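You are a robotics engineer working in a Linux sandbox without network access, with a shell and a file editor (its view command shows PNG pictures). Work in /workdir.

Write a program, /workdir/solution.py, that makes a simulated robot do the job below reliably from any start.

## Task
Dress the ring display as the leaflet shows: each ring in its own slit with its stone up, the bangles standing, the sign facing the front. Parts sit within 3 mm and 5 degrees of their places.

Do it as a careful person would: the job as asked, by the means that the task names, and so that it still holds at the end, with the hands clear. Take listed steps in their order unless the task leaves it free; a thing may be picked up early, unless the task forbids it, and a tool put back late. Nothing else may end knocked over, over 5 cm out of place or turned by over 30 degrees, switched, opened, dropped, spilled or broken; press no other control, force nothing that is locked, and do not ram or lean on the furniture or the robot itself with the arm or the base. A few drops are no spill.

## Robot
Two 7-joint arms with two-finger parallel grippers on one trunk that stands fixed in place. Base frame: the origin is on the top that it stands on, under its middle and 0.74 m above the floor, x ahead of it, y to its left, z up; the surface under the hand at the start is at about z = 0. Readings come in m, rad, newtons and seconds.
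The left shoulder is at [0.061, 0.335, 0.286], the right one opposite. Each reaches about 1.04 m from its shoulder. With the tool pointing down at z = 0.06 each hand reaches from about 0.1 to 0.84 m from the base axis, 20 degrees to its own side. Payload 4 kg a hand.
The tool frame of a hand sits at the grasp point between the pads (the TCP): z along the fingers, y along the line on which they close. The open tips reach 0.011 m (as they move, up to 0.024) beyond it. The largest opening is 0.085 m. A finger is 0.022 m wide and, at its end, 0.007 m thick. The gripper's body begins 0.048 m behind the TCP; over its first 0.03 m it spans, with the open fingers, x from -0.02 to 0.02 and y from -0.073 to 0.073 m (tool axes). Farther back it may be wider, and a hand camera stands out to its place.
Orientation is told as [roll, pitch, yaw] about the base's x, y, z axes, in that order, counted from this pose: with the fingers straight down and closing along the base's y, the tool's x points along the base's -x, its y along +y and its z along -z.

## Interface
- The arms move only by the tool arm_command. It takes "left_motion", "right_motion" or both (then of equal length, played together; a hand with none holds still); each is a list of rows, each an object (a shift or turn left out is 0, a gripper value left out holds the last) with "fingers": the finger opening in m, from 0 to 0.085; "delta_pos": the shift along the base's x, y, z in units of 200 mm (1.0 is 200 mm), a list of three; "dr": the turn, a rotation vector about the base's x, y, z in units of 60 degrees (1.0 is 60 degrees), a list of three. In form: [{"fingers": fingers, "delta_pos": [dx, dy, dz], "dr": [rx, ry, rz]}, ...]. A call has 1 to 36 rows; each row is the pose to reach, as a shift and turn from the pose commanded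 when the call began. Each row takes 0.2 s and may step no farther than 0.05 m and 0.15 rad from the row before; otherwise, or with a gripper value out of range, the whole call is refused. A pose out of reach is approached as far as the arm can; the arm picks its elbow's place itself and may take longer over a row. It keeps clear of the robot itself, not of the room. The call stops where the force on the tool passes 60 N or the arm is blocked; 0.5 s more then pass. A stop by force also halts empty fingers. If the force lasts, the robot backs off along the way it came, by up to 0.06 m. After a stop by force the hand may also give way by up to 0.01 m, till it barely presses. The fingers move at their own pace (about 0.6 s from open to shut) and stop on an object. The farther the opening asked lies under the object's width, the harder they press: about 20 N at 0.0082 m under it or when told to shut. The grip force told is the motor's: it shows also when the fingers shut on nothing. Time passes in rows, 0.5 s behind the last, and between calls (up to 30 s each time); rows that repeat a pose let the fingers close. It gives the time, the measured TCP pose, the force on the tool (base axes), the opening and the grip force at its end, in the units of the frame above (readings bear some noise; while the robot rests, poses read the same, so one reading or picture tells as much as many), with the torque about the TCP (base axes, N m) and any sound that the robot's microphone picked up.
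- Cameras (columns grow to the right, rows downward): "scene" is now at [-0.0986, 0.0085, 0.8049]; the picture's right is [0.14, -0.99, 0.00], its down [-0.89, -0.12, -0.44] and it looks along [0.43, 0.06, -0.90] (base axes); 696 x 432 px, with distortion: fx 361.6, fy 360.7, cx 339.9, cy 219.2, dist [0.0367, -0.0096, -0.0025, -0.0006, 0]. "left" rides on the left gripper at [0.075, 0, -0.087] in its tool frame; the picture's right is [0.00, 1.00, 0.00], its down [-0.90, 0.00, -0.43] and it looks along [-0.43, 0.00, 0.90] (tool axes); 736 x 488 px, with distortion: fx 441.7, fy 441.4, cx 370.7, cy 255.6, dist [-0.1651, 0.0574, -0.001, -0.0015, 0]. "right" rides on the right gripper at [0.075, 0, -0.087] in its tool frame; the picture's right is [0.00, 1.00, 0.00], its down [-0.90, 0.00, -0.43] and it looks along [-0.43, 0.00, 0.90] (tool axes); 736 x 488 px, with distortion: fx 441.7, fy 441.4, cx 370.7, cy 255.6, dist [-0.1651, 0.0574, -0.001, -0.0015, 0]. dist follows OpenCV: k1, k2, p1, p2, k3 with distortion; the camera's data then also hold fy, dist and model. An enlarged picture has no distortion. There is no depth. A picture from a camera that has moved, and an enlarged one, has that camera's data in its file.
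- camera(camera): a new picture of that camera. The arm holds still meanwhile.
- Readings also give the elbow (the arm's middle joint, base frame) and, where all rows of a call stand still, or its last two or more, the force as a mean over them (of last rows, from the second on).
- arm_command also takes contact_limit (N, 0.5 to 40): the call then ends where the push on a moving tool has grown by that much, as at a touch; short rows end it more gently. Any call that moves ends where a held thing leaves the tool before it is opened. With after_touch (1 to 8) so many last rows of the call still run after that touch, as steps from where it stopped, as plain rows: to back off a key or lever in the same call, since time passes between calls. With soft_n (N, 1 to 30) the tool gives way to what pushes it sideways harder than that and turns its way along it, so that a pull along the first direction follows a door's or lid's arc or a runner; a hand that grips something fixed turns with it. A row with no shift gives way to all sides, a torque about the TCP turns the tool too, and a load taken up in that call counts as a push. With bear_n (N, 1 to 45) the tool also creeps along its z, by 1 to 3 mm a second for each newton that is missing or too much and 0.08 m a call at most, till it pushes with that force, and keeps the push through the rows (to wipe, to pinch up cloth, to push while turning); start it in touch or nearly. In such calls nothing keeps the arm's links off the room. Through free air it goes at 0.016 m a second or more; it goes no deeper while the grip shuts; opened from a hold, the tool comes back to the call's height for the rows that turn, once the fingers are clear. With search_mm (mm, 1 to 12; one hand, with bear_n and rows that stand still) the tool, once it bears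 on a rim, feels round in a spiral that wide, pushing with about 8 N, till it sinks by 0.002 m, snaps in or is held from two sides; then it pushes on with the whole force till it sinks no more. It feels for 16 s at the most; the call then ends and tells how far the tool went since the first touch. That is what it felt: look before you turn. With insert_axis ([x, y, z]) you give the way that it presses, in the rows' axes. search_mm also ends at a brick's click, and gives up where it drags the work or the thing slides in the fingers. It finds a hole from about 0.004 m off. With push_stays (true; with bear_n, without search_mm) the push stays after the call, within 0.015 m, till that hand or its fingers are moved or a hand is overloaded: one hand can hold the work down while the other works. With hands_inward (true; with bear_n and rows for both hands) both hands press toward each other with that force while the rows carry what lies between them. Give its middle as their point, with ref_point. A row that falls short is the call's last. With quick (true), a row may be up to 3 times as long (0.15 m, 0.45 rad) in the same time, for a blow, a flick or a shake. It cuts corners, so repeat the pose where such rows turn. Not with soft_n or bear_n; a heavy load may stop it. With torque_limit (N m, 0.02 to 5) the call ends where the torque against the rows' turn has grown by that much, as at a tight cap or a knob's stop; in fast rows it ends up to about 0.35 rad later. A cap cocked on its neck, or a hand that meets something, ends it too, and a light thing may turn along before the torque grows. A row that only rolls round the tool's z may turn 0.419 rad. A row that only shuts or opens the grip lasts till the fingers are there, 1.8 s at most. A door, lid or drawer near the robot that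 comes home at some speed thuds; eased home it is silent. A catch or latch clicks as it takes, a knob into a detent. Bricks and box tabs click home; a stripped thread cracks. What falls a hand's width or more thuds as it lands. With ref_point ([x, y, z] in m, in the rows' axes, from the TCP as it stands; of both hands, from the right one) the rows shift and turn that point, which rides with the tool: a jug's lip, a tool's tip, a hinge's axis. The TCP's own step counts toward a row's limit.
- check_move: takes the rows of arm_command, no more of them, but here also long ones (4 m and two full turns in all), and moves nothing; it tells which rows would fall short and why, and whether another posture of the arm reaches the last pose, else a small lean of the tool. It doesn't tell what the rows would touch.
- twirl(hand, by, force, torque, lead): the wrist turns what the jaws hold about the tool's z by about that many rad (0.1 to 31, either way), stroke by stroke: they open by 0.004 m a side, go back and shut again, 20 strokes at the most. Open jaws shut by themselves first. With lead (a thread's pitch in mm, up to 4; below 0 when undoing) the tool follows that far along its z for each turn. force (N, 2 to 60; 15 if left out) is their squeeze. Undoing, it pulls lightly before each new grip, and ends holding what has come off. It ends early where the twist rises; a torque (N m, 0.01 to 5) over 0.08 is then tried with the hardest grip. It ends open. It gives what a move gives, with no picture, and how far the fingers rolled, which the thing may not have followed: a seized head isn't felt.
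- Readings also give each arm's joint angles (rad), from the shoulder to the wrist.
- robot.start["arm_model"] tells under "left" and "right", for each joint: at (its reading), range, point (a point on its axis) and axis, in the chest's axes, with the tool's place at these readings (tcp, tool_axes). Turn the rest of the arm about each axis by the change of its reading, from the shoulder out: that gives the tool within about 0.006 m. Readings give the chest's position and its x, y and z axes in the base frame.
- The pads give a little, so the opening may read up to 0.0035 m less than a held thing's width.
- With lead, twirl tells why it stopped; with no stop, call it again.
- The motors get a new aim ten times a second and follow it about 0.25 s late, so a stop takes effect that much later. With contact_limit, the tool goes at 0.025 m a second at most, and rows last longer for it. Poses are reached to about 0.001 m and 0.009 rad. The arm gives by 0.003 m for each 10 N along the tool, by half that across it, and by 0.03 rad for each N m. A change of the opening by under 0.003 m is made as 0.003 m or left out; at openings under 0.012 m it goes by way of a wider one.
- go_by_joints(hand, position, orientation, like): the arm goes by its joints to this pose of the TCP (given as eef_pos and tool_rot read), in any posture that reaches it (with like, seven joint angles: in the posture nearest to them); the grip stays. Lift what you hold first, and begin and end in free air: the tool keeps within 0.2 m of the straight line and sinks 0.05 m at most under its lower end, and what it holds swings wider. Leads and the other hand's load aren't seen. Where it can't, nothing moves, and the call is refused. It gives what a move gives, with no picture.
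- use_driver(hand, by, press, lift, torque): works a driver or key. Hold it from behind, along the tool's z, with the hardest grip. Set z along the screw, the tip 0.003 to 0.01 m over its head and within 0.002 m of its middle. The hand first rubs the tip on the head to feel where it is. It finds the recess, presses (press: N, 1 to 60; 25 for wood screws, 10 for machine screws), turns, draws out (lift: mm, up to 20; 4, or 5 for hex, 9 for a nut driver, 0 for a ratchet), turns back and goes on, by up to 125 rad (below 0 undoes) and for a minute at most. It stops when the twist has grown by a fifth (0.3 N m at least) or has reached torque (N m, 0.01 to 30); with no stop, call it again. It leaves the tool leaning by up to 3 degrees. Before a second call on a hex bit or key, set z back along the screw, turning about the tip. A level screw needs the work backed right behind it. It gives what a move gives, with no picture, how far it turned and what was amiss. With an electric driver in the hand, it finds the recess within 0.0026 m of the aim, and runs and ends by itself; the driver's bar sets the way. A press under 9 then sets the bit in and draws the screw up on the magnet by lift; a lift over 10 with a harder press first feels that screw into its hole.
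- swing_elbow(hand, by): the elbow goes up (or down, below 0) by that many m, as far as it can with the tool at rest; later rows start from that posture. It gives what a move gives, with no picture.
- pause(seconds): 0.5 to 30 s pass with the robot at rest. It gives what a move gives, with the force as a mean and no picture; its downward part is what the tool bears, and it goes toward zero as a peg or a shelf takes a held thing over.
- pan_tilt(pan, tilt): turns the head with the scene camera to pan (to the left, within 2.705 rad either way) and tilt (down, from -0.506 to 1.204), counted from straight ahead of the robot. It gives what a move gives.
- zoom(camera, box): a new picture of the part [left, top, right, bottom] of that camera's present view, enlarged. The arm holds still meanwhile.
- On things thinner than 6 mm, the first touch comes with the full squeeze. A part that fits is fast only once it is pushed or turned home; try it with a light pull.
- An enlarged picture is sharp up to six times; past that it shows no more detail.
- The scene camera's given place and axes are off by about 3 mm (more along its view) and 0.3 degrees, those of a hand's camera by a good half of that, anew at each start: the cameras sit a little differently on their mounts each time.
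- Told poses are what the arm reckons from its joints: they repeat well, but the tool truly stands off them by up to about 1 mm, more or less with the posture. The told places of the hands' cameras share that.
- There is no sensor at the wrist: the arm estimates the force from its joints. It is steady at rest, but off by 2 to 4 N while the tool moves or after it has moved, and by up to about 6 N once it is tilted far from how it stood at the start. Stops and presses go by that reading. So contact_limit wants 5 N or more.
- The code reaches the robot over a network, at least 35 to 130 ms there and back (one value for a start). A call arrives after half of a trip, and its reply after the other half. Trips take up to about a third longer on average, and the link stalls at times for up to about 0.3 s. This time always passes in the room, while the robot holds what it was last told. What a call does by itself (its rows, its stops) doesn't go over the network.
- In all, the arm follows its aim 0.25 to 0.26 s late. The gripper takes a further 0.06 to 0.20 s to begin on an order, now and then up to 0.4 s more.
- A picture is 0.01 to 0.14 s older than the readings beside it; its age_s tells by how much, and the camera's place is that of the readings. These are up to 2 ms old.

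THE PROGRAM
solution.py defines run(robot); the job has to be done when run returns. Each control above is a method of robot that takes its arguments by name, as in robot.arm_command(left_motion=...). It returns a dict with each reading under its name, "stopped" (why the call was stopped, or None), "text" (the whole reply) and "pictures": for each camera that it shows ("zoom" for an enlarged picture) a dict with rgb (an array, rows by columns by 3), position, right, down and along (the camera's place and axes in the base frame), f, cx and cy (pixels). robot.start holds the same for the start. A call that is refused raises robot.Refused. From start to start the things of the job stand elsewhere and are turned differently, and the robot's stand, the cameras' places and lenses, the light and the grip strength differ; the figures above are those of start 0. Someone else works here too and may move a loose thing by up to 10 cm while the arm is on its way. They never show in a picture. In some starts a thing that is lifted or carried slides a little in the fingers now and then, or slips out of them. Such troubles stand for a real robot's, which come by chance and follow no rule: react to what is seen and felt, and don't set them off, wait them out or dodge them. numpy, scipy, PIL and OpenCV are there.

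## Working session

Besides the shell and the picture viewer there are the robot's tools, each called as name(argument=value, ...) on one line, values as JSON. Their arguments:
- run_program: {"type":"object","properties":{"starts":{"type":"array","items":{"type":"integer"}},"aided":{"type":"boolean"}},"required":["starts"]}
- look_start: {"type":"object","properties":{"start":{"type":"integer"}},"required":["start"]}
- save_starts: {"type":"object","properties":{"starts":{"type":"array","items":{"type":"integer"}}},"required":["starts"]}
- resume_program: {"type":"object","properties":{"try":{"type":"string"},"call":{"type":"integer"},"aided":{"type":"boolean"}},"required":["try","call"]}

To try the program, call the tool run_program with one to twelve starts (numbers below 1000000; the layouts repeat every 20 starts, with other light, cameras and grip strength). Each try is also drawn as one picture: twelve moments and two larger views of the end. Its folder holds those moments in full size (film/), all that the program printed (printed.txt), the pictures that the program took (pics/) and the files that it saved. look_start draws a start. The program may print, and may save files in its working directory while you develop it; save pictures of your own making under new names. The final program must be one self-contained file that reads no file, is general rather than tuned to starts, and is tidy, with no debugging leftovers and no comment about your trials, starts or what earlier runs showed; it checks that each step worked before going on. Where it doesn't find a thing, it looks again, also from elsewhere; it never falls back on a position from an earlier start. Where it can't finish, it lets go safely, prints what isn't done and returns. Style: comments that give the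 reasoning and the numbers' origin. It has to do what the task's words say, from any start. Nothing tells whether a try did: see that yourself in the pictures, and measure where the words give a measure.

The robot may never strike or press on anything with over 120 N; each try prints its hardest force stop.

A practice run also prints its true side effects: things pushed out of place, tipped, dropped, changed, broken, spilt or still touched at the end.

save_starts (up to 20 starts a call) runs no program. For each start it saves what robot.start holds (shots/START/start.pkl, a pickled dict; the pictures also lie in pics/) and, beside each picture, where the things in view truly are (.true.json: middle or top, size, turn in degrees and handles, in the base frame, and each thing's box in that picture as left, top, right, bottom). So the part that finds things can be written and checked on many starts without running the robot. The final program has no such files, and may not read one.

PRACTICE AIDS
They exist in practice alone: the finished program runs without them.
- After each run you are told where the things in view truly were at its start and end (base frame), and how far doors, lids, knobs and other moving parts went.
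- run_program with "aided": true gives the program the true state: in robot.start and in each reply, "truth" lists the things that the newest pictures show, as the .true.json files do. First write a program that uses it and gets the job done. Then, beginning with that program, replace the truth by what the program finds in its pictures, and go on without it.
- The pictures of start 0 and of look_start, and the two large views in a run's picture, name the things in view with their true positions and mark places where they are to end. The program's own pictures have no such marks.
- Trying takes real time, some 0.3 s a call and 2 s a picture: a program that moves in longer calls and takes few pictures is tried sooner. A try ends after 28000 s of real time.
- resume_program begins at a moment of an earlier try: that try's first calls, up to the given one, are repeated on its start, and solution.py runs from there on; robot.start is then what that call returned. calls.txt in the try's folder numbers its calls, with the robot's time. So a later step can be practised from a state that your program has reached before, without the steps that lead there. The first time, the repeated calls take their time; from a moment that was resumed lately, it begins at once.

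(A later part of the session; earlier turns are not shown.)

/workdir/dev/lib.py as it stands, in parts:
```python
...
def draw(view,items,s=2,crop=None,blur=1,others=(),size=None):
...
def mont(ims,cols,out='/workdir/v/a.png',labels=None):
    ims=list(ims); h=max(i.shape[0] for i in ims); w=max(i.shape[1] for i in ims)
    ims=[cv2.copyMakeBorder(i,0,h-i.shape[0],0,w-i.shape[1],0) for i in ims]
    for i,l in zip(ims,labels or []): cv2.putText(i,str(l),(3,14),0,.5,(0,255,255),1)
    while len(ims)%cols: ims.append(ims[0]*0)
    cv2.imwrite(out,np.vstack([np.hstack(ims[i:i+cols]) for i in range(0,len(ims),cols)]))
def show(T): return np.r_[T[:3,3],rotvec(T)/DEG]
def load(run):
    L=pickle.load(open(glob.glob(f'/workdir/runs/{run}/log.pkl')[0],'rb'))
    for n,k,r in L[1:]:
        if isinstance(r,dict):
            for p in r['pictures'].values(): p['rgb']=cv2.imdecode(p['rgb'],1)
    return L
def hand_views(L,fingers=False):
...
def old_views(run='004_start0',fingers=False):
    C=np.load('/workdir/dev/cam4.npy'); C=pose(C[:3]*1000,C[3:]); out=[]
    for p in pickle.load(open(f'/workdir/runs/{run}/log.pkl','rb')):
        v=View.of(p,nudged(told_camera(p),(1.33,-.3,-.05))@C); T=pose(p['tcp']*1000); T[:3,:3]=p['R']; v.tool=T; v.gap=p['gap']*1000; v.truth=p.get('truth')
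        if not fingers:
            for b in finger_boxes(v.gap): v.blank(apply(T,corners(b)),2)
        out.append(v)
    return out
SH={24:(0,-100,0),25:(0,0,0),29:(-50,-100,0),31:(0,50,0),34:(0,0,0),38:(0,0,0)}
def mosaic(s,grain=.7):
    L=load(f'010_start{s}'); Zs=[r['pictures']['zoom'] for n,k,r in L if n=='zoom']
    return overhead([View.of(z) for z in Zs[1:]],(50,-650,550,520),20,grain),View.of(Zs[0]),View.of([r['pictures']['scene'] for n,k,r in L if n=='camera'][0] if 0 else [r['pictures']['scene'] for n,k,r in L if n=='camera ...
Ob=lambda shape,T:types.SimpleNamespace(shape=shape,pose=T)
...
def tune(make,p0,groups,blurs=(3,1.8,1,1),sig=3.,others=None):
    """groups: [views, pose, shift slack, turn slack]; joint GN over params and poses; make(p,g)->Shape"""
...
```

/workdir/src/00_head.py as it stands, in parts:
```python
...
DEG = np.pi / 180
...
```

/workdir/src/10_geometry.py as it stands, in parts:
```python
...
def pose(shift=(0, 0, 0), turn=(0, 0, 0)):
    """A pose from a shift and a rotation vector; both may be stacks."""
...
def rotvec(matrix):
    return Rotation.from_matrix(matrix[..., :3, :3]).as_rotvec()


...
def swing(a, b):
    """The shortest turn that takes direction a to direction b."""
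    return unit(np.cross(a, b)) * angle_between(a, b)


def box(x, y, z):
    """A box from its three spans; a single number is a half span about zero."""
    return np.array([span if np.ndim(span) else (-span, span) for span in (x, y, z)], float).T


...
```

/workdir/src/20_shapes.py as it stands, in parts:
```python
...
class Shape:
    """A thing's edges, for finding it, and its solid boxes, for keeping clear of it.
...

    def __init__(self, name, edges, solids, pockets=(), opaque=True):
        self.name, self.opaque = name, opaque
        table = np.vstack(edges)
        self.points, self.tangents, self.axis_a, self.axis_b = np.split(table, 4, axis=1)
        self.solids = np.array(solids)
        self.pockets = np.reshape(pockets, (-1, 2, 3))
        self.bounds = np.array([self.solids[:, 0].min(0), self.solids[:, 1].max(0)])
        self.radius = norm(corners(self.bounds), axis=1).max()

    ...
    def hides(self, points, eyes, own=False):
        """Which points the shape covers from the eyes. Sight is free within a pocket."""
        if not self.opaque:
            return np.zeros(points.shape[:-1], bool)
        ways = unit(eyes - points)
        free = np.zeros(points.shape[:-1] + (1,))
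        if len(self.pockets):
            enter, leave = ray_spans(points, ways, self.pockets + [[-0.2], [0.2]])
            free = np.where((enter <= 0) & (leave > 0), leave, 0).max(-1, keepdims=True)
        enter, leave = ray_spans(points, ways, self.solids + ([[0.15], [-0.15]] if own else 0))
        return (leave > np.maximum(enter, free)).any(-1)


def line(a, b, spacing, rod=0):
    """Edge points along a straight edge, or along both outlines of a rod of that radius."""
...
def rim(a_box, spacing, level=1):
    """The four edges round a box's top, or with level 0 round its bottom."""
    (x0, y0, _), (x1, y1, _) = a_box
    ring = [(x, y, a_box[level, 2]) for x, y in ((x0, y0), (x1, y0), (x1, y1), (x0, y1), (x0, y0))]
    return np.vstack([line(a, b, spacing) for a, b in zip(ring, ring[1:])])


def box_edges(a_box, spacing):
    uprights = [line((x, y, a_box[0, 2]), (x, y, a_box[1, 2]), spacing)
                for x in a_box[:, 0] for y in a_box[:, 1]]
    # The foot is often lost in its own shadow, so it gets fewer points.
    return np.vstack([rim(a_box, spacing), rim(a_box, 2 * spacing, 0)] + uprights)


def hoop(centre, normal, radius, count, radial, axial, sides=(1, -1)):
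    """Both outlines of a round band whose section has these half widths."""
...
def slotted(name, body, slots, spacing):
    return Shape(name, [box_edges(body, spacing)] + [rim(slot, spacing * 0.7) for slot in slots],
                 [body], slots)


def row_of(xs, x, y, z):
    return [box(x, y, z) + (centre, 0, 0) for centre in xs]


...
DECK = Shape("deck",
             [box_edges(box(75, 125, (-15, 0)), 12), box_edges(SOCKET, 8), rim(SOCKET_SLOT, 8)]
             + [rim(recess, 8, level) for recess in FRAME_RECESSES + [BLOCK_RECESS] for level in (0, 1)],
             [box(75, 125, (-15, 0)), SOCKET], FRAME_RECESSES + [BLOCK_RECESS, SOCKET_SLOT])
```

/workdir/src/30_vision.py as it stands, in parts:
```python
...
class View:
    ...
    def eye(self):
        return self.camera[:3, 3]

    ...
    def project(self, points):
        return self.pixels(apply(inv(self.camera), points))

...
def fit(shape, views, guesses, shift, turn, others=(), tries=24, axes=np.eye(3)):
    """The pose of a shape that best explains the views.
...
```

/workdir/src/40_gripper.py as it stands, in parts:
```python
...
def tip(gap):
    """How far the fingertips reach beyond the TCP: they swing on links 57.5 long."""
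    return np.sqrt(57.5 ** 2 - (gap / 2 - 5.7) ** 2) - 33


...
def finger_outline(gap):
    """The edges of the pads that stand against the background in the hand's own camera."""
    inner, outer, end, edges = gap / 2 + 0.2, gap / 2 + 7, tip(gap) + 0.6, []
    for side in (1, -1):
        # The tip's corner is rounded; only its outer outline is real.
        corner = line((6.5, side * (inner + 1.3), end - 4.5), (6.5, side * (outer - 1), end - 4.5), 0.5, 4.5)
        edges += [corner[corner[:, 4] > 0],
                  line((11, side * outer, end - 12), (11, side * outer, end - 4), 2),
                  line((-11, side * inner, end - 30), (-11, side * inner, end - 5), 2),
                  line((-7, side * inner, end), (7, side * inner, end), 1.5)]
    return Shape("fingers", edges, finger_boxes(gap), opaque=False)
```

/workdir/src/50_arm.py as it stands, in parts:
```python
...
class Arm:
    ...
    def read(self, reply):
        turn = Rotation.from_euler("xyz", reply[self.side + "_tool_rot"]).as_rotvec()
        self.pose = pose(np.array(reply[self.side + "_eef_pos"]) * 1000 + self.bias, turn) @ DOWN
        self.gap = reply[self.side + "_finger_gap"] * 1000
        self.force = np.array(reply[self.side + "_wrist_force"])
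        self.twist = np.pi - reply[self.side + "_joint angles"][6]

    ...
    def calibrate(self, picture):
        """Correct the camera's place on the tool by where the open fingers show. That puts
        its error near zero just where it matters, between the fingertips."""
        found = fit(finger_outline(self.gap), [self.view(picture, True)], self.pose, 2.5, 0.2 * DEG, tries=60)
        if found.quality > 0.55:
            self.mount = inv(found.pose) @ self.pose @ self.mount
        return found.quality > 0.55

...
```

```bash
cd /workdir; cat > dev/t5.py <<'E'
from lib import *
V=old_views(fingers=True)
def make(p,g):
    gap=g[0][0].gap; y,z=gap/2,tip(gap)+p.dz; E=[]
    for s in (1,-1):
        M=np.array([1,s,1])
        E+=[line(M*(11,y+p.out,z-12),M*(11,y+p.out,z-4),2),line(M*(-p.far,y+p.inn,z-30),M*(-p.far,y+p.inn,z-5),2),line(M*(-7,y+p.inn,z),M*(7,y+p.inn,z),1.5)]
        e=line(M*(11-p.r,y+1.5,z-p.r),M*(11-p.r,y+6,z-p.r),.5,p.r); E.append(e[e[:,4]>0])
    return Shape('f',E,[box(1,1,1)],opaque=False)
G=[[[V[i]],V[i].tool,(.001,.3,.001),.00001] for i in (0,1,2,3,4,5,6,7,8,9)]
p,T=tune(make,dict(far=11,out=7.2,inn=.3,dz=0,r=4),G,sig=.3)
print([round((inv(g[1])@t)[1,3],2) for g,t in zip(G,T)])
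for i in (0,1,2,3,4,5,6,7,8,9,10,11,12,13):
    g=[[V[i]]]; f=fit(make(p,g),g[0],V[i].tool,2,.0001); print(i,round(V[i].gap,1),show(inv(V[i].tool)@f.pose)[:3],round(f.quality,2))
E
cat > dev/t8.py <<'E'
from lib import *
V=old_views()
def board(p,g):
    E=[rim(box(120,350,(-p.th,0)),10),rim(box(120-p.rim,350-p.rim,(-p.th,0)),10),rim(box(120,350,(-p.th,0)),20,0)]; S=[box(120,350,(-p.th,0))]; K=[]
    for y in (p.y1,p.y2):
        b=box(p.hl,p.hw,(0,p.hh))+(p.hx,y,0); S.append(b); E.append(box_edges(b,5))
        for x in (-42,-14,14,42): k=box(p.sx,p.sy,(2,p.hh))+(p.hx+x,y,0); K.append(k); E.append(rim(k,3))
    b=box(p.bl,p.bw,(0,p.bh))+(p.bx,p.by,0); S.append(b); E.append(box_edges(b,5))
    for x in (-19,19): k=box(p.bsx,p.bsy,(2,p.bh))+(p.bx+x,p.by,0); K.append(k); E.append(rim(k,4))
    b=box(p.gl,p.gw,(0,p.gh))+(p.gx,p.gy,0); S.append(b); E.append(box_edges(b,4))
    return Shape('board',E,S,K)
p0=dict(th=9,rim=4,y1=-185,y2=-250,hl=56,hw=18,hh=15,hx=-55,sx=5.25,sy=12.5,bl=39.5,bw=29.5,bh=21,bx=62,by=-205,bsx=6.5,bsy=26,gl=9.5,gw=42,gh=11,gx=95,gy=40)
G=[[V[:9]+V[17:33],pose((288,0,9)),.3,.001]]
for s in (24,25,34,38): G.append([hand_views(load(f'010_start{s}')),pose(np.add((288,0,9),SH[s])),.7,.002])
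p,T=tune(board,p0,G,others=lambda g:[Ob(DECK,g[1]@pose((-20,0,15)))],blurs=(5,3,1.8,1))
print([show(t) for t in T])
mont([draw(V[i],[(board(p,0),T[0])],s=1.1) for i in (17,23,27,26)],2)
E
cd dev; python t5.py; python t8.py
```

```text
far=10.63(0.13) out=6.51(0.02) inn=-0.15(0.06) dz=-0.05(0.15) r=4.60(0.22) | q 0.75
[np.float64(-0.03), np.float64(-0.11), np.float64(-0.16), np.float64(-0.08), np.float64(-0.25), np.float64(-0.1), np.float64(-0.17), np.float64(-0.27), np.float64(0.2), np.float64(0.06)]
0 85.3 [-0.09 -0.04 -0.08] 0.74
1 85.3 [-0.21 -0.12 -0.03] 0.8
2 85.3 [-0.04 -0.16  0.09] 0.82
3 85.3 [-0.14 -0.07 -0.26] 0.7
4 85.3 [ 0.03 -0.25 -0.2 ] 0.77
5 85.3 [ 0.26 -0.09 -0.05] 0.74
6 85.3 [-0.2  -0.2   0.11] 0.78
7 85.3 [ 0.05 -0.26  0.37] 0.85
8 85.3 [ 0.19  0.21 -0.12] 0.79
9 85.3 [ 0.04  0.06 -0.02] 0.79
10 65.2 [ 0.26  0.2  -0.49] 0.8
11 45.2 [ 0.54  0.22 -0.9 ] 0.81
12 30.4 [ 0.41  0.21 -0.58] 0.83
13 20.4 [ 0.62  0.23 -1.05] 0.83
th=6.27(0.12) rim=0.14(0.01) y1=-184.63(0.02) y2=-250.02(0.02) hl=56.01(0.01) hw=17.92(0.01) hh=16.51(0.02) hx=-55.12(0.01) sx=2.69(0.01) sy=12.80(0.01) bl=37.89(0.02) bw=29.87(0.01) bh=18.51(0.02) bx=61.89(0.01) by=-204.91(0.02) bsx=3.39(0.01) bsy=29.95(0.04) gl=6.19(0.01) gw=42.00(3.00) gh=11.41(0.03) gx=93.25(0.02) gy=40.26(0.03) | q 0.50
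[array([288.17,  -0.13,   7.4 ,   0.03,   0.02,  -0.07]), array([ 288.51, -100.46,    7.44,    0.01,   -0.15,    0.  ]), array([287.79,  -0.77,   6.34,  -0.08,   0.08,  -0.06]), array([287.57,  -0.78,   6.85,   0.  ,   0.1 ,  -0.04]), array([287.67,  -0.28,   6.83,   0.06,   0.05,  -0.  ])]
```

View /workdir/v/a.png

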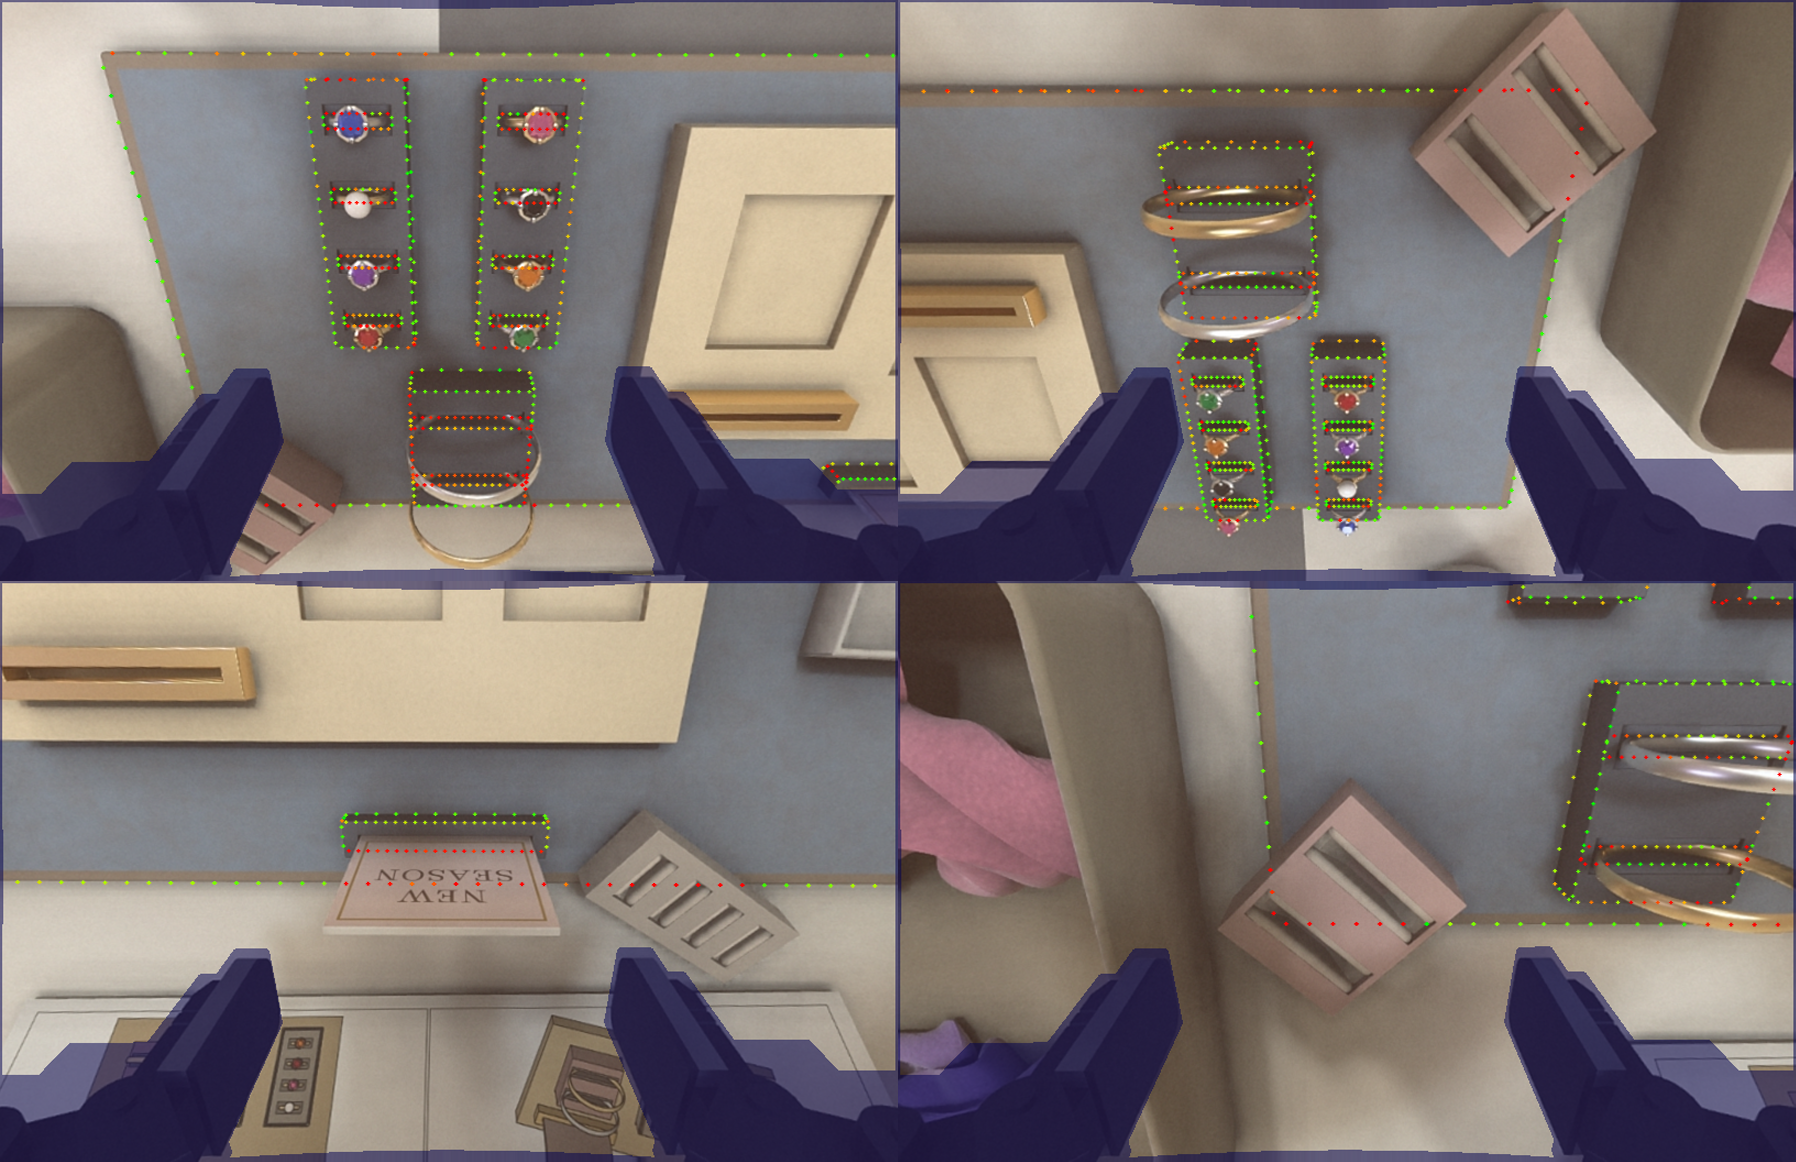

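```bash
cd /workdir; python - <<'E'
s=open('src/40_gripper.py').read()
s=s.replace("gap / 2 + 0.2, gap / 2 + 7, tip(gap) + 0.6, []","gap / 2 - 0.15, gap / 2 + 6.5, tip(gap), []").replace("line((-11, side * inner, end - 30), (-11, side * inner, end - 5), 2)","line((-10.6, side * inner, end - 30), (-10.6, side * inner, end - 5), 2)")
open('src/40_gripper.py','w').write(s)
s=open('src/50_arm.py').read()
s=s.replace("self.pose, 2.5, 0.2 * DEG, tries=60)","self.pose, 2.5, 0.01 * DEG, tries=60)")
open('src/50_arm.py','w').write(s)
E
cd dev; sed -i 's/p0=dict(th=9,rim=4,/p0=dict(th=8,rim=6,/; s/hh=15,/hh=16,/; s/bl=39.5,bw=29.5,bh=21/bl=38,bw=30,bh=18/; s/gl=9.5,gw=42,gh=11,gx=95/gl=8,gw=42.2,gh=11,gx=95/; s/288,0,9/288,0,8/g; s/(-20,0,15)/(-20,0,16)/; s/blurs=(5,3,1.8,1)/blurs=(1.8,1,1)/; s/rim(box(120-p.rim,350-p.rim,(-p.th,0)),10)/rim(box(120-p.rim,350-p.rim,(0,1)),10)/; s/bsx=6.5,bsy=26/bsx=6.5,bsy=26.5/' t8.py; python t8.py | head -1
cat > t9.py <<'E'
from lib import *
ims=[]
for s in (25,38):
    W=hand_views(load(f'010_start{s}'),True)
    for v,c,r in ((W[2],(247,-185,35),30),(W[3],(219,-185,35),30),(W[4],(219,-250,35),30),(W[4],(190,-319,13) if s==25 else (247,-250,35),30),(W[-2],(385,40,60),75)):
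        u=v.project(np.array([c]))[0]; h=r*v.focal/norm(v.eye-c); k=170/h
        ims.append(cv2.warpAffine(v.rgb[...,::-1].copy(),np.array([[k,0,170-k*u[0]],[0,k,170-k*u[1]]]),(340,340),flags=cv2.INTER_CUBIC))
V=old_views()
ims+=[cv2.resize(V[i].rgb[:,124:612,::-1],(340,340)) for i in (18,19,21,22,24)]
mont(ims,5)
E
python t9.py
```

```text
th=6.96(0.09) rim=5.88(0.01) y1=-185.09(0.02) y2=-250.10(0.02) hl=55.89(0.01) hw=17.85(0.01) hh=16.78(0.02) hx=-55.23(0.01) sx=5.77(0.01) sy=12.76(0.01) bl=37.94(0.02) bw=29.84(0.01) bh=18.80(0.02) bx=61.90(0.02) by=-205.11(0.02) bsx=5.75(0.02) bsy=26.14(0.03) gl=8.09(0.02) gw=42.01(0.02) gh=11.17(0.03) gx=95.23(0.02) gy=39.91(0.03) | q 0.48
```

View /workdir/v/a.png

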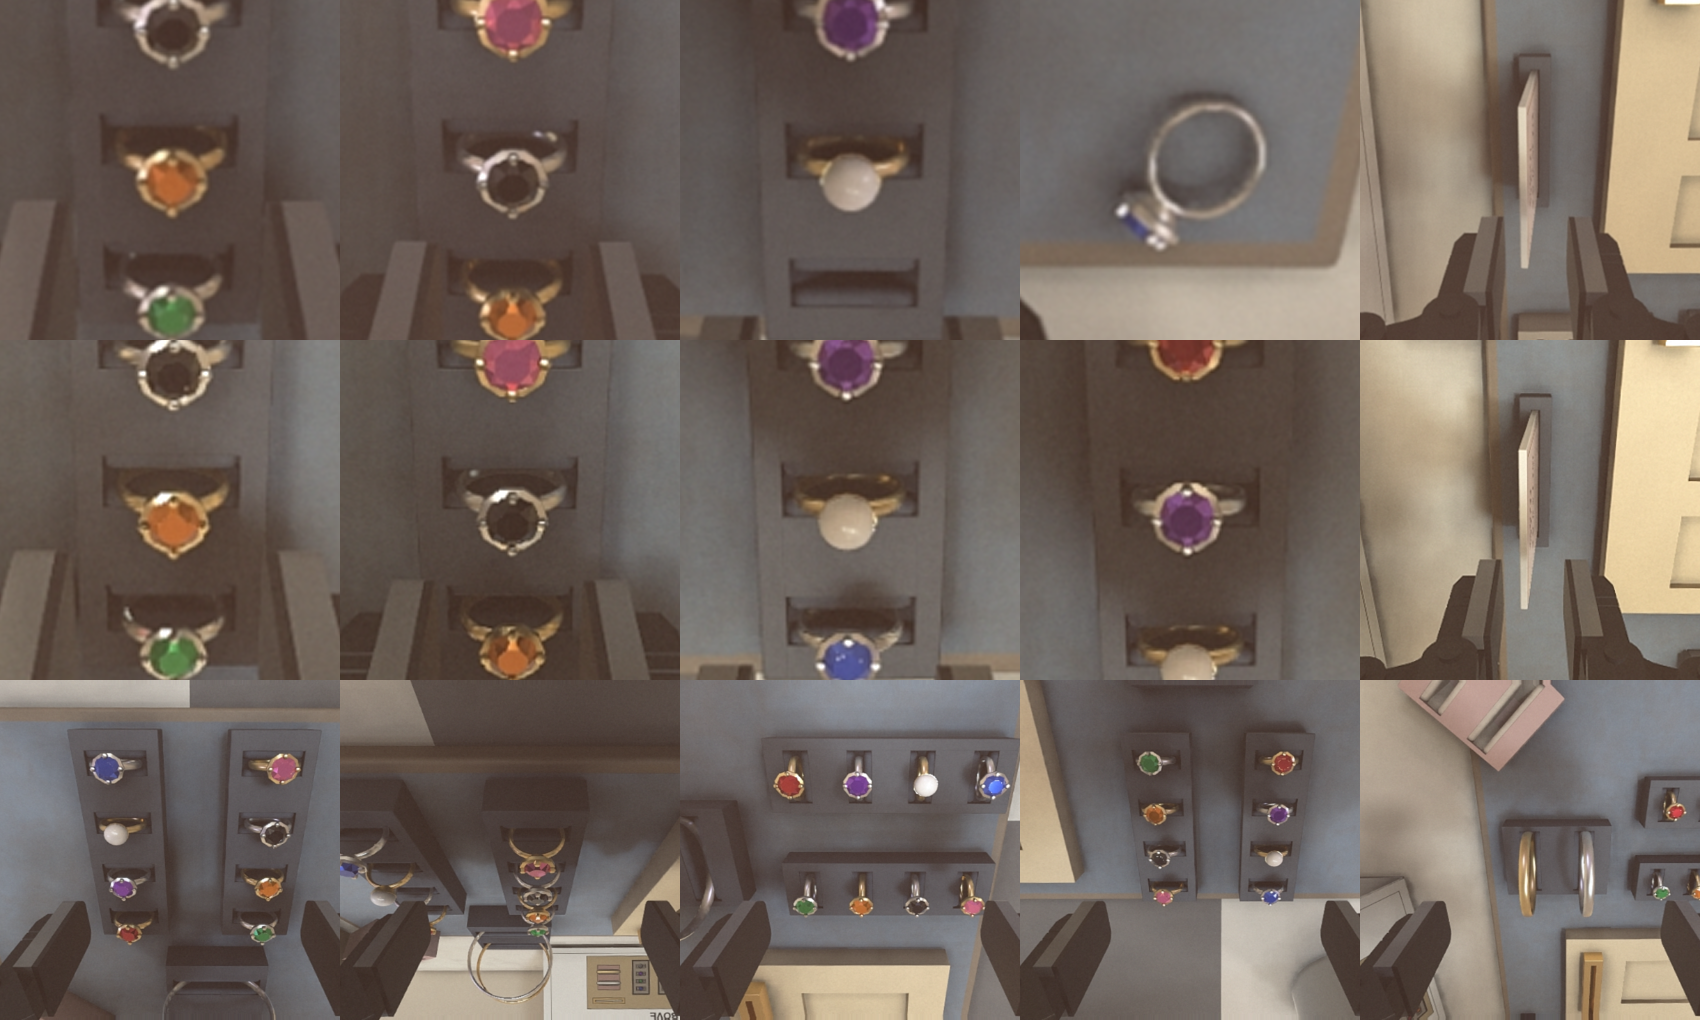

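```bash
cd /workdir; python - <<'E'
s=open('src/20_shapes.py').read()
s=s.replace('''    def __init__(self, name, edges, solids, pockets=(), opaque=True):
        self.name, self.opaque = name, opaque
''','''    def __init__(self, name, edges, solids, pockets=(), opaque=None):
        self.name = name
''')
s=s.replace('''        self.pockets = np.reshape(pockets, (-1, 2, 3))
''','''        self.pockets = np.reshape(pockets, (-1, 2, 3))
        self.opaque = np.reshape(solids if opaque is None else opaque, (-1, 2, 3))
''').replace("        if not self.opaque:\n","        if not len(self.opaque):\n").replace("ways, self.solids + (","ways, self.opaque + (").replace("opaque=False","opaque=()")
open('src/20_shapes.py','w').write(s)
s=open('src/40_gripper.py').read().replace("opaque=False","opaque=()"); open('src/40_gripper.py','w').write(s)
E
cd dev; sed -i 's/opaque=False/opaque=()/' t5.py
cat > t10.py <<'E'
from lib import *
V=old_views(); W={s:hand_views(load(f'010_start{s}')) for s in (25,34,38)}
ims=[]
HOLD=Shape('h',[line(X,Y,1)],[box(56,18,(9,24))+(233,y,0) for y in (-185,-250)]+[box(38,30,(9,26))+(350,-205,0),box(8,42,(9,19))+(383,40,0)],
  [box(5.25,12.5,(12,24))+(233+x,y,0) for y in (-185,-250) for x in (-42,-14,14,42)][:0])
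oth=lambda g:[Ob(HOLD,np.eye(4))]
def frame(p,g):
    h=box(49-p.w,22.5-p.w,(p.fl,9.5)); b=box(49+p.dx,22.5+p.dy,(p.bot,9.5)); return Shape('f',[box_edges(b,3),rim(h,3),rim(h+[[p.fi,p.fi,0],[-p.fi,-p.fi,0]],3,0)],[b],[h])
G=[[V[28:33]+[V[0]],pose((266,194,18.5),Z*-2*DEG),1,.02],[V[30:33],pose((190,286,18.5),Z*41*DEG),1,.02]]
p,T=tune(frame,dict(w=2,fl=-5.5,dx=0,dy=0,bot=-9.5,fi=0),G); print([show(t) for t in T]); ims+=[draw(V[31],[(frame(p,0),T[0])],crop=8,size=430)]
def pad(p,g): return slotted('p',box(p.l,p.w,(p.bot,9)),row_of(np.array([-1.5,-.5,.5,1.5])*p.pitch,p.sx,p.sy,(-2,9)),3)
G=[[V[28:32],pose((378,318,18),Z*86*DEG),1,.02],[[V[i] for i in (27,28,31,32)],pose((413.3,147.5,17),np.array([5.5,9,55])*DEG),1,.05]]
p,T=tune(pad,dict(l=46,w=19.5,bot=-9,pitch=21,sx=5.25,sy=12.5),G); print([show(t) for t in T])
def blk(p,g): return slotted('p',box(p.l,p.w,(p.bot,13)),row_of(np.array([-.5,.5])*p.pitch,p.sx,p.sy,(-2,13)),3)
G=[[[V[i] for i in (17,23,24,26)],pose((390,-321,22),Z*-44*DEG),1,.02]]
p,T=tune(blk,dict(l=35,w=29,bot=-13,pitch=32,sx=6.5,sy=26),G); print([show(t) for t in T])
def deck(p,g):
    R=[box(p.rx,p.ry,(-p.rd,0))+(p.x,y,0) for y in (p.y1,p.y2)]+[box(p.bx,p.by,(-p.rd,0))+(p.x2,p.y3,0)]; S=box(p.sx,p.sy,(0,p.sh))+(p.cx,p.cy,0); K=box(p.kx,p.ky,(1,p.sh))+(p.cx,p.cy,0); B=box(75,125,(-p.th,0))
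    return Shape('d',[box_edges(B,6),box_edges(S,3),rim(K,2)]+[rim(r,4,l) for r in R for l in (0,1)],[B,S],R+[K])
G=[[V[:9]+V[16:18]+[V[23],V[27]],pose((268,0,24)),.3,.002]]
p,T=tune(deck,dict(rx=50,ry=23.5,rd=4,x=-14,y1=83,y2=16,bx=36,by=30,x2=-14,y3=-68,sx=8,sy=42,sh=11,cx=52,cy=-68,kx=2.1,ky=35.75,th=15),G,blurs=(1.8,1,1)); print([show(t) for t in T])
def sign(p,g):
    b=box(p.t,p.w,37.5); P=[(-p.t,p.w-p.i,-33),(-p.t,p.w-p.i,37.5-p.j),(-p.t,p.i-p.w,37.5-p.j),(-p.t,p.i-p.w,-33)]
    return Shape('s',[box_edges(b,2)]+[line(a,c,2) for a,c in zip(P,P[1:])],[b])
G=[[[V[i] for i in (0,1,2,3,4,27)],pose((385,40,47),Y*3*DEG),1,.03]]+[[W[s][:2]+W[s][-2:],pose((385,40,47),Y*3*DEG),1,.03] for s in W]
p,T=tune(sign,dict(t=1.5,w=35,i=3.5,j=3.5),G,others=oth); print([show(t) for t in T]); ims+=[draw(V[27],[(sign(p,0),T[0])],crop=8,size=430,others=oth(0))]
def bangle(p,g): return Shape('b',[hoop(0,X,p.R,70,p.r,p.a)],[box(3,31,31)],opaque=())
G=[[[V[i] for i in (17,19,23,24,26)],pose((x,-205,45)),1,.03] for x in (331,369)]
p,T=tune(bangle,dict(R=30,r=1.01,a=3),G,others=oth); print([show(t) for t in T]); ims+=[draw(V[23],[(bangle(p,0),T[0])],crop=8,size=430,others=oth(0))]
def ring(p,g):
    return Shape('r',[hoop(0,X,9.5,32,.8,1.55),hoop(p.u*Z,Z,p.R,20,1,1.05),hoop(p.su*Z,Z,p.sr,20,0,0,(1,))],[box(1,1,1)],opaque=[box(a,b,(10,14.2)) for a,b in ((4.9,2),(2,4.9),(3.8,3.8))])
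G=[[[V[i] for i in (17,18,21,22,23)],pose((x,y,25.5)),.5,.02] for x,y in ((191,-185),(219,-185),(247,-185),(275,-185),(191,-250),(247,-250),(275,-250))]
p,T=tune(ring,dict(u=13.2,R=4.5,su=14.6,sr=4.3),G,others=oth,sig=.5); print(np.array([show(t) for t in T])); ims+=[draw(V[18],[(ring(p,0),T[2])],crop=8,size=430,others=oth(0))]
mont(ims,4)
E
python t10.py
```

```text
w=2.20(0.01) fl=-6.34(3.00) dx=-0.12(0.02) dy=-0.16(0.02) bot=-9.21(0.08) fi=-0.21(3.00) | q 0.55
[array([266.01, 193.96,  17.87,   0.14,   0.22,  -2.3 ]), array([190.18, 285.8 ,  18.21,   0.06,   0.58,  41.43])]
l=45.97(0.02) w=19.50(3.00) bot=-8.35(0.04) pitch=21.14(0.01) sx=5.22(0.01) sy=12.63(0.02) | q 0.57
[array([377.85, 317.86,  17.43,   0.05,  -0.42,  86.12]), array([412.66, 146.81,  16.41,   5.55,  10.82,  54.74])]
l=36.22(0.03) w=28.91(0.02) bot=-12.87(0.21) pitch=31.79(0.03) sx=5.31(0.01) sy=26.15(0.03) | q 0.65
[array([ 390.58, -322.34,   21.13,   -0.39,   -0.49,  -44.17])]
rx=49.88(0.01) ry=23.50(0.01) rd=4.97(0.02) x=-13.96(0.01) y1=82.97(0.02) y2=15.97(0.02) bx=35.86(0.01) by=29.97(0.01) x2=-13.89(0.02) y3=-67.99(0.02) sx=7.92(0.01) sy=41.84(0.02) sh=10.88(0.03) cx=52.10(0.02) cy=-68.12(0.03) kx=2.04(0.01) ky=35.84(0.04) th=15.00(3.00) | q 0.80
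[array([267.93,  -0.  ,  24.13,  -0.  ,  -0.  ,  -0.09])]
t=1.48(0.01) w=34.89(0.01) i=3.60(0.01) j=3.50(3.00) | q 0.64
[array([385.44,  39.81,  47.04,  -0.04,   2.56,  -0.12]), array([385.13,  39.57,  46.45,  -0.09,   3.53,  -0.08]), array([384.68,  39.57,  46.69,   0.05,   3.54,   0.11]), array([384.94,  39.81,  45.59,   0.05,   3.98,   0.08])]
R=29.63(0.02) r=0.28(0.03) a=2.99(0.01) | q 0.58
[array([ 330.87, -204.91,   44.33,    0.  ,    0.11,    0.23]), array([ 368.92, -205.2 ,   44.63,   -0.  ,    0.08,   -0.04])]
u=13.29(0.05) R=4.47(0.01) su=13.81(0.05) sr=5.34(0.01) | q 0.41
[[ 190.9  -184.55   25.35   -3.69   -0.53   -1.21]
 [ 218.76 -184.7    25.49    1.31    1.48   -0.72]
 [ 246.95 -184.5    25.58   -1.66   -1.     -0.81]
 [ 274.65 -184.83   25.53    1.4     1.23   -0.1 ]
 [ 190.77 -249.88   25.64    0.92    0.06    0.72]
 [ 246.72 -249.88   25.47    0.43   -0.16   -1.  ]
 [ 274.73 -249.82   25.45   -3.38   -0.46   -0.71]]
```

View /workdir/v/a.png

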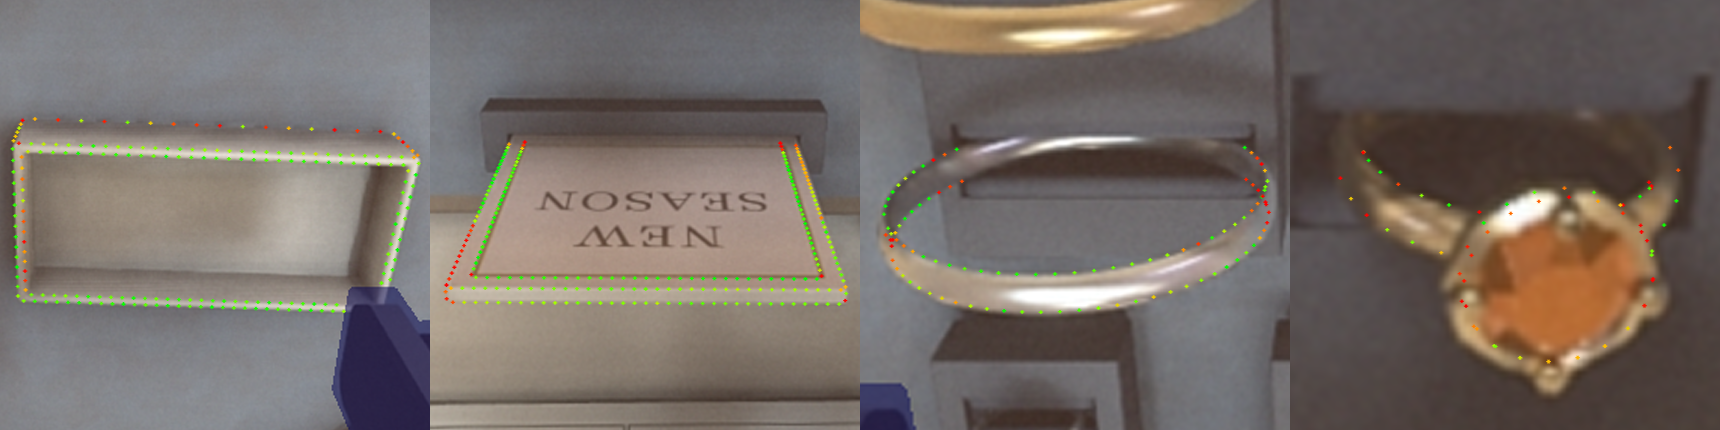

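```bash
cd /workdir/dev; cat > t11.py <<'E'
from lib import *
V=old_views(); W={s:hand_views(load(f'010_start{s}')) for s in (25,34,38)}
ims=[]
HOLD=Shape('h',[line(X,Y,1)],[box(56,18,(9,24))+(233,y,0) for y in (-185,-250)])
oth=lambda g:[Ob(HOLD,np.eye(4))]
def blk(p,g): return slotted('p',box(35,29,(p.bot,13)),row_of(np.array([-.5,.5])*p.pitch,p.sx,p.sy,(-2,13)),3.1)
G=[[[V[i] for i in (17,23,24,26)],pose((390,-321,21.5),Z*-44*DEG),.5,.01]]
p,T=tune(blk,dict(bot=-13,pitch=32,sx=6,sy=26),G,blurs=(1.8,1,1)); print([show(t) for t in T]); ims+=[draw(V[i],[(blk(p,0),T[0])],crop=8,size=340) for i in (23,26)]
def ring(p,g):
    return Shape('r',[hoop(0,X,9.5,32,.8,1.55),hoop(p.u*Z,Z,p.R,20,1,1.05),hoop(p.su*Z,Z,p.sr,20,0,0,(1,))],[box(1,1,1)],opaque=[box(a,b,(11,14.)) for a,b in ((4.6,1.9),(1.9,4.6),(3.6,3.6))])
XY=((191,-185),(219,-185),(247,-185),(275,-185),(191,-250),(247,-250),(275,-250))
G=[[[V[i] for i in (17,21,22,23)],pose((x,y,25.5)),.2,.005] for x,y in XY]+[[W[s][2:5],pose((x-.5,y,25.3)),.4,.005] for x,y in XY[:3] for s in W]
p,T=tune(ring,dict(u=13.2,R=4.5,su=14.8,sr=4.2),G,others=oth,sig=.1,blurs=(1,1)); print(np.array([show(t) for t in T])[:7])
ims+=[draw(V[i],[(ring(p,0),T[k])],crop=6,size=340,others=oth(0)) for i,k in ((17,1),(17,2),(21,2),(22,3))]
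ims+=[draw(W[25][i],[(ring(p,0),T[7+3*k])],crop=6,size=340,others=oth(0)) for i,k in ((2,1),(2,2),(3,1),(3,2))]
mont(ims,5)
E
python t11.py
```

```text
bot=-12.73(0.19) pitch=31.93(0.04) sx=6.64(0.02) sy=26.13(0.03) | q 0.63
[array([ 389.55, -321.35,   21.34,   -0.21,   -0.18,  -44.17])]
u=13.25(0.03) R=4.64(0.01) su=14.52(0.03) sr=4.63(0.01) | q 0.42
[[ 190.76 -184.5    25.58   -0.38   -0.1    -0.41]
 [ 218.88 -184.75   25.49   -0.38   -0.02   -0.07]
 [ 246.8  -184.66   25.6    -0.1     0.13   -0.16]
 [ 274.8  -184.77   25.41   -0.33    0.23   -0.09]
 [ 190.67 -249.68   25.44   -0.63   -0.06    0.15]
 [ 246.63 -249.78   25.28   -0.5     0.08   -0.13]
 [ 274.72 -249.66   25.27   -0.27    0.02   -0.06]]
```

View /workdir/v/a.png

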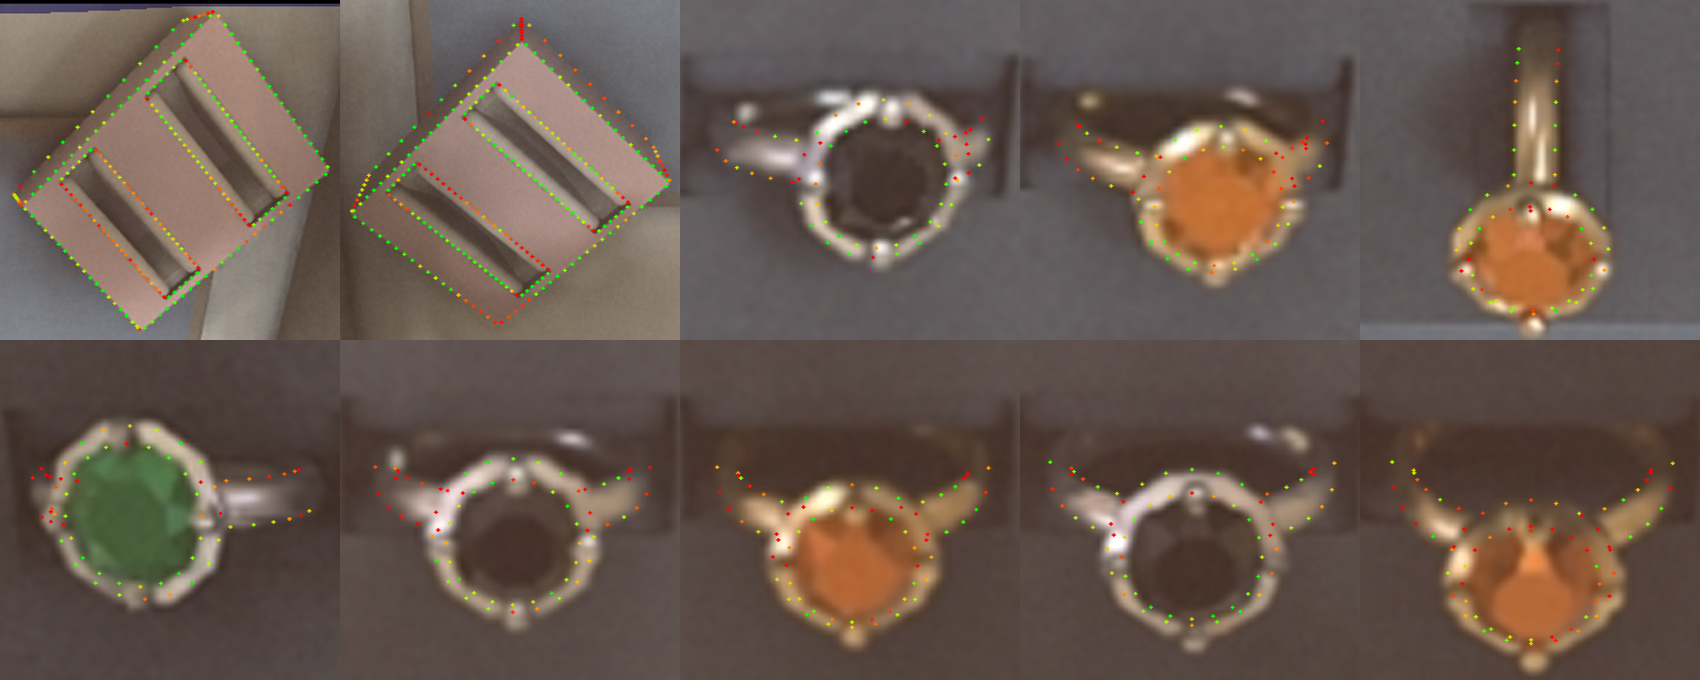

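```bash
cd /workdir/dev; python - <<'E'
s=open('t11.py').read()
s=s.replace("hoop(p.u*Z,Z,p.R,20,1,1.05)","hoop(p.u*Z,Z,p.R,20,1,p.ax)").replace("dict(u=13.2,R=4.5,su=14.8,sr=4.2),G,others=oth,sig=.1,blurs=(1,1)","dict(u=14.1,R=4.75,ax=1.5,su=15.2,sr=4.4),G,others=oth,sig=.2,blurs=(1,1,1)")
s=s.replace("ims+=[draw(V[i],[(blk","[draw(V[i],[(blk").replace("mont(ims,5)","""
def pearl(p,g): return Shape('r',[hoop(0,X,9.5,32,.8,1.55),hoop(p.u*Z,Z,0,20,p.r,p.r,(1,)),hoop(p.u*Z,X,0,20,p.r,p.r,(1,))],[box(1,1,1)],opaque=[box(2.5,2.5,(11,16))])
G=[[[V[i] for i in (17,21,22,23)],pose((218.8,-249.8,25.5)),.2,.005]]+[[W[s][2:5],pose((218.5,-250,25.3)),.4,.005] for s in W]
p,T=tune(pearl,dict(u=14.3,r=4.5),G,others=oth,sig=.5,blurs=(1.8,1,1)); print(np.array([show(t) for t in T])[:7])
ims+=[draw(V[21],[(pearl(p,0),T[0])],crop=6,size=340,others=oth(0)),draw(W[25][4],[(pearl(p,0),T[1])],crop=6,size=340,others=oth(0))]
mont(ims,5)""")
open('t11.py','w').write(s)
E
python t11.py | tail -n +3
cat > t12.py <<'E'
from lib import *
def leaf(p,g):
    E=[line((0,-210,0),(0,210,0),8),line((0,-210,p.top),(0,210,p.top),8)]+[line((0,y,0),(0,y,p.top),8) for y in (-210,210)]
    E+=[line((0,-p.w,s),(0,p.w,s),8) for s in (p.s0,p.s1,p.s2,p.s3)]+[line((0,y,p.s0),(0,y,p.s3),8) for y in (-p.w,0,p.w)]+[line((0,y,p.s1),(0,y,p.s3),8) for y in (-p.w/2,p.w/2)]
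    return Shape('l',E,[box((0,5),210,(0,297))],opaque=())
def basket(p,g):
    E=[]
    for (hx,hy,z) in ((p.x,p.y,p.z),(p.bx,p.by,0)):
        for s in (1,-1): E+=[line((s*hx,25-hy,z),(s*hx,hy-25,z),8),line((25-hx,s*hy,z),(hx-25,s*hy,z),8)]
    return Shape('b',E,[box(135,110,(0,80))],opaque=[box(130,105,(0,79))],pockets=[box(130,105,(5,80))])
G=[];B=[];ims=[]
for s,c,yaw in ((24,(557,-175),4),(29,(511,-19),-5)):
    m,z,sc=mosaic(s); T=pose((*c,0),Z*yaw*DEG)@pose((-94,4,3),Y*29*DEG)
    G.append([[z,m],fit(leaf(types.SimpleNamespace(top=300,w=202,s0=9,s1=97,s2=187,s3=272),0),[z,m],T,4,.03).pose,10,.1]); B.append([[m,sc],pose(np.add((423,-500,0),SH[s])),2,.01])
p,T=tune(leaf,dict(top=300,w=202,s0=9,s1=97,s2=187,s3=272),G,blurs=(5,3,1.8)); print([show(t) for t in T],[ (rotvec(pose(turn=swing(t[:3,1],Y))@t)/DEG) for t in T])
ims+=[draw(G[1][0][0],[(leaf(p,0),T[1])],s=1)]
p,T=tune(basket,dict(x=142,y=117,z=80,bx=143,by=118),B,blurs=(8,5,3,1.8)); print([show(t) for t in T])
ims+=[draw(B[1][0][1],[(basket(p,0),T[1])],crop=15,size=434),draw(B[0][0][0],[(basket(p,0),T[0])],crop=15,size=434)]
mont(ims,3,'/workdir/v/a1.png'); a,b=cv2.imread('/workdir/v/a.png'),cv2.imread('/workdir/v/a1.png'); cv2.imwrite('/workdir/v/a.png',np.vstack([a,cv2.resize(b,(1700,int(b.shape[0]*1700/b.shape[1])))]))
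E
python t12.py
```

```text
u=13.72(0.04) R=4.90(0.01) ax=-0.01(0.20) su=14.57(0.04) sr=4.67(0.01) | q 0.44
[[ 190.69 -184.42   25.33   -0.46    0.     -0.41]
 [ 218.82 -184.62   25.39   -0.54   -0.02   -0.07]
 [ 246.77 -184.56   25.43   -0.19    0.12   -0.15]
 [ 274.79 -184.68   25.38   -0.33    0.2    -0.08]
 [ 190.61 -249.6    25.34   -0.68   -0.07    0.12]
 [ 246.64 -249.66   25.47   -0.57    0.05   -0.12]
 [ 274.67 -249.59   25.35   -0.27    0.02   -0.08]]
u=13.86(0.06) r=4.82(0.01) | q 0.52
[[ 218.6  -249.68   25.38   -0.39   -0.11   -0.16]
 [ 218.66 -249.8    25.73   -0.37    0.17   -0.23]
 [ 218.63 -249.84   25.95   -0.56    0.3    -0.11]
 [ 218.75 -249.51   25.5    -0.41    0.19   -0.03]]
top=301.32(0.24) w=202.00(3.00) s0=7.57(0.08) s1=95.12(0.16) s2=183.36(0.23) s3=270.72(0.24) | q 0.92
[array([ 463.07, -183.07,    8.02,   -1.41,   29.83,    4.27]), array([417.91,  -5.97,   6.51,   1.25,  29.85,  -4.3 ])] [array([-0.  , 29.85,  0.  ]), array([ 0.  , 29.87, -0.  ])]
x=141.51(0.53) y=117.24(0.61) z=87.42(1.45) bx=134.40(0.84) by=112.21(1.04) | q 0.83
[array([ 419.29, -597.54,    2.54,   -0.81,    0.22,    0.18]), array([ 379.98, -594.48,   -6.76,   -0.29,   -1.17,    1.01])]
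```

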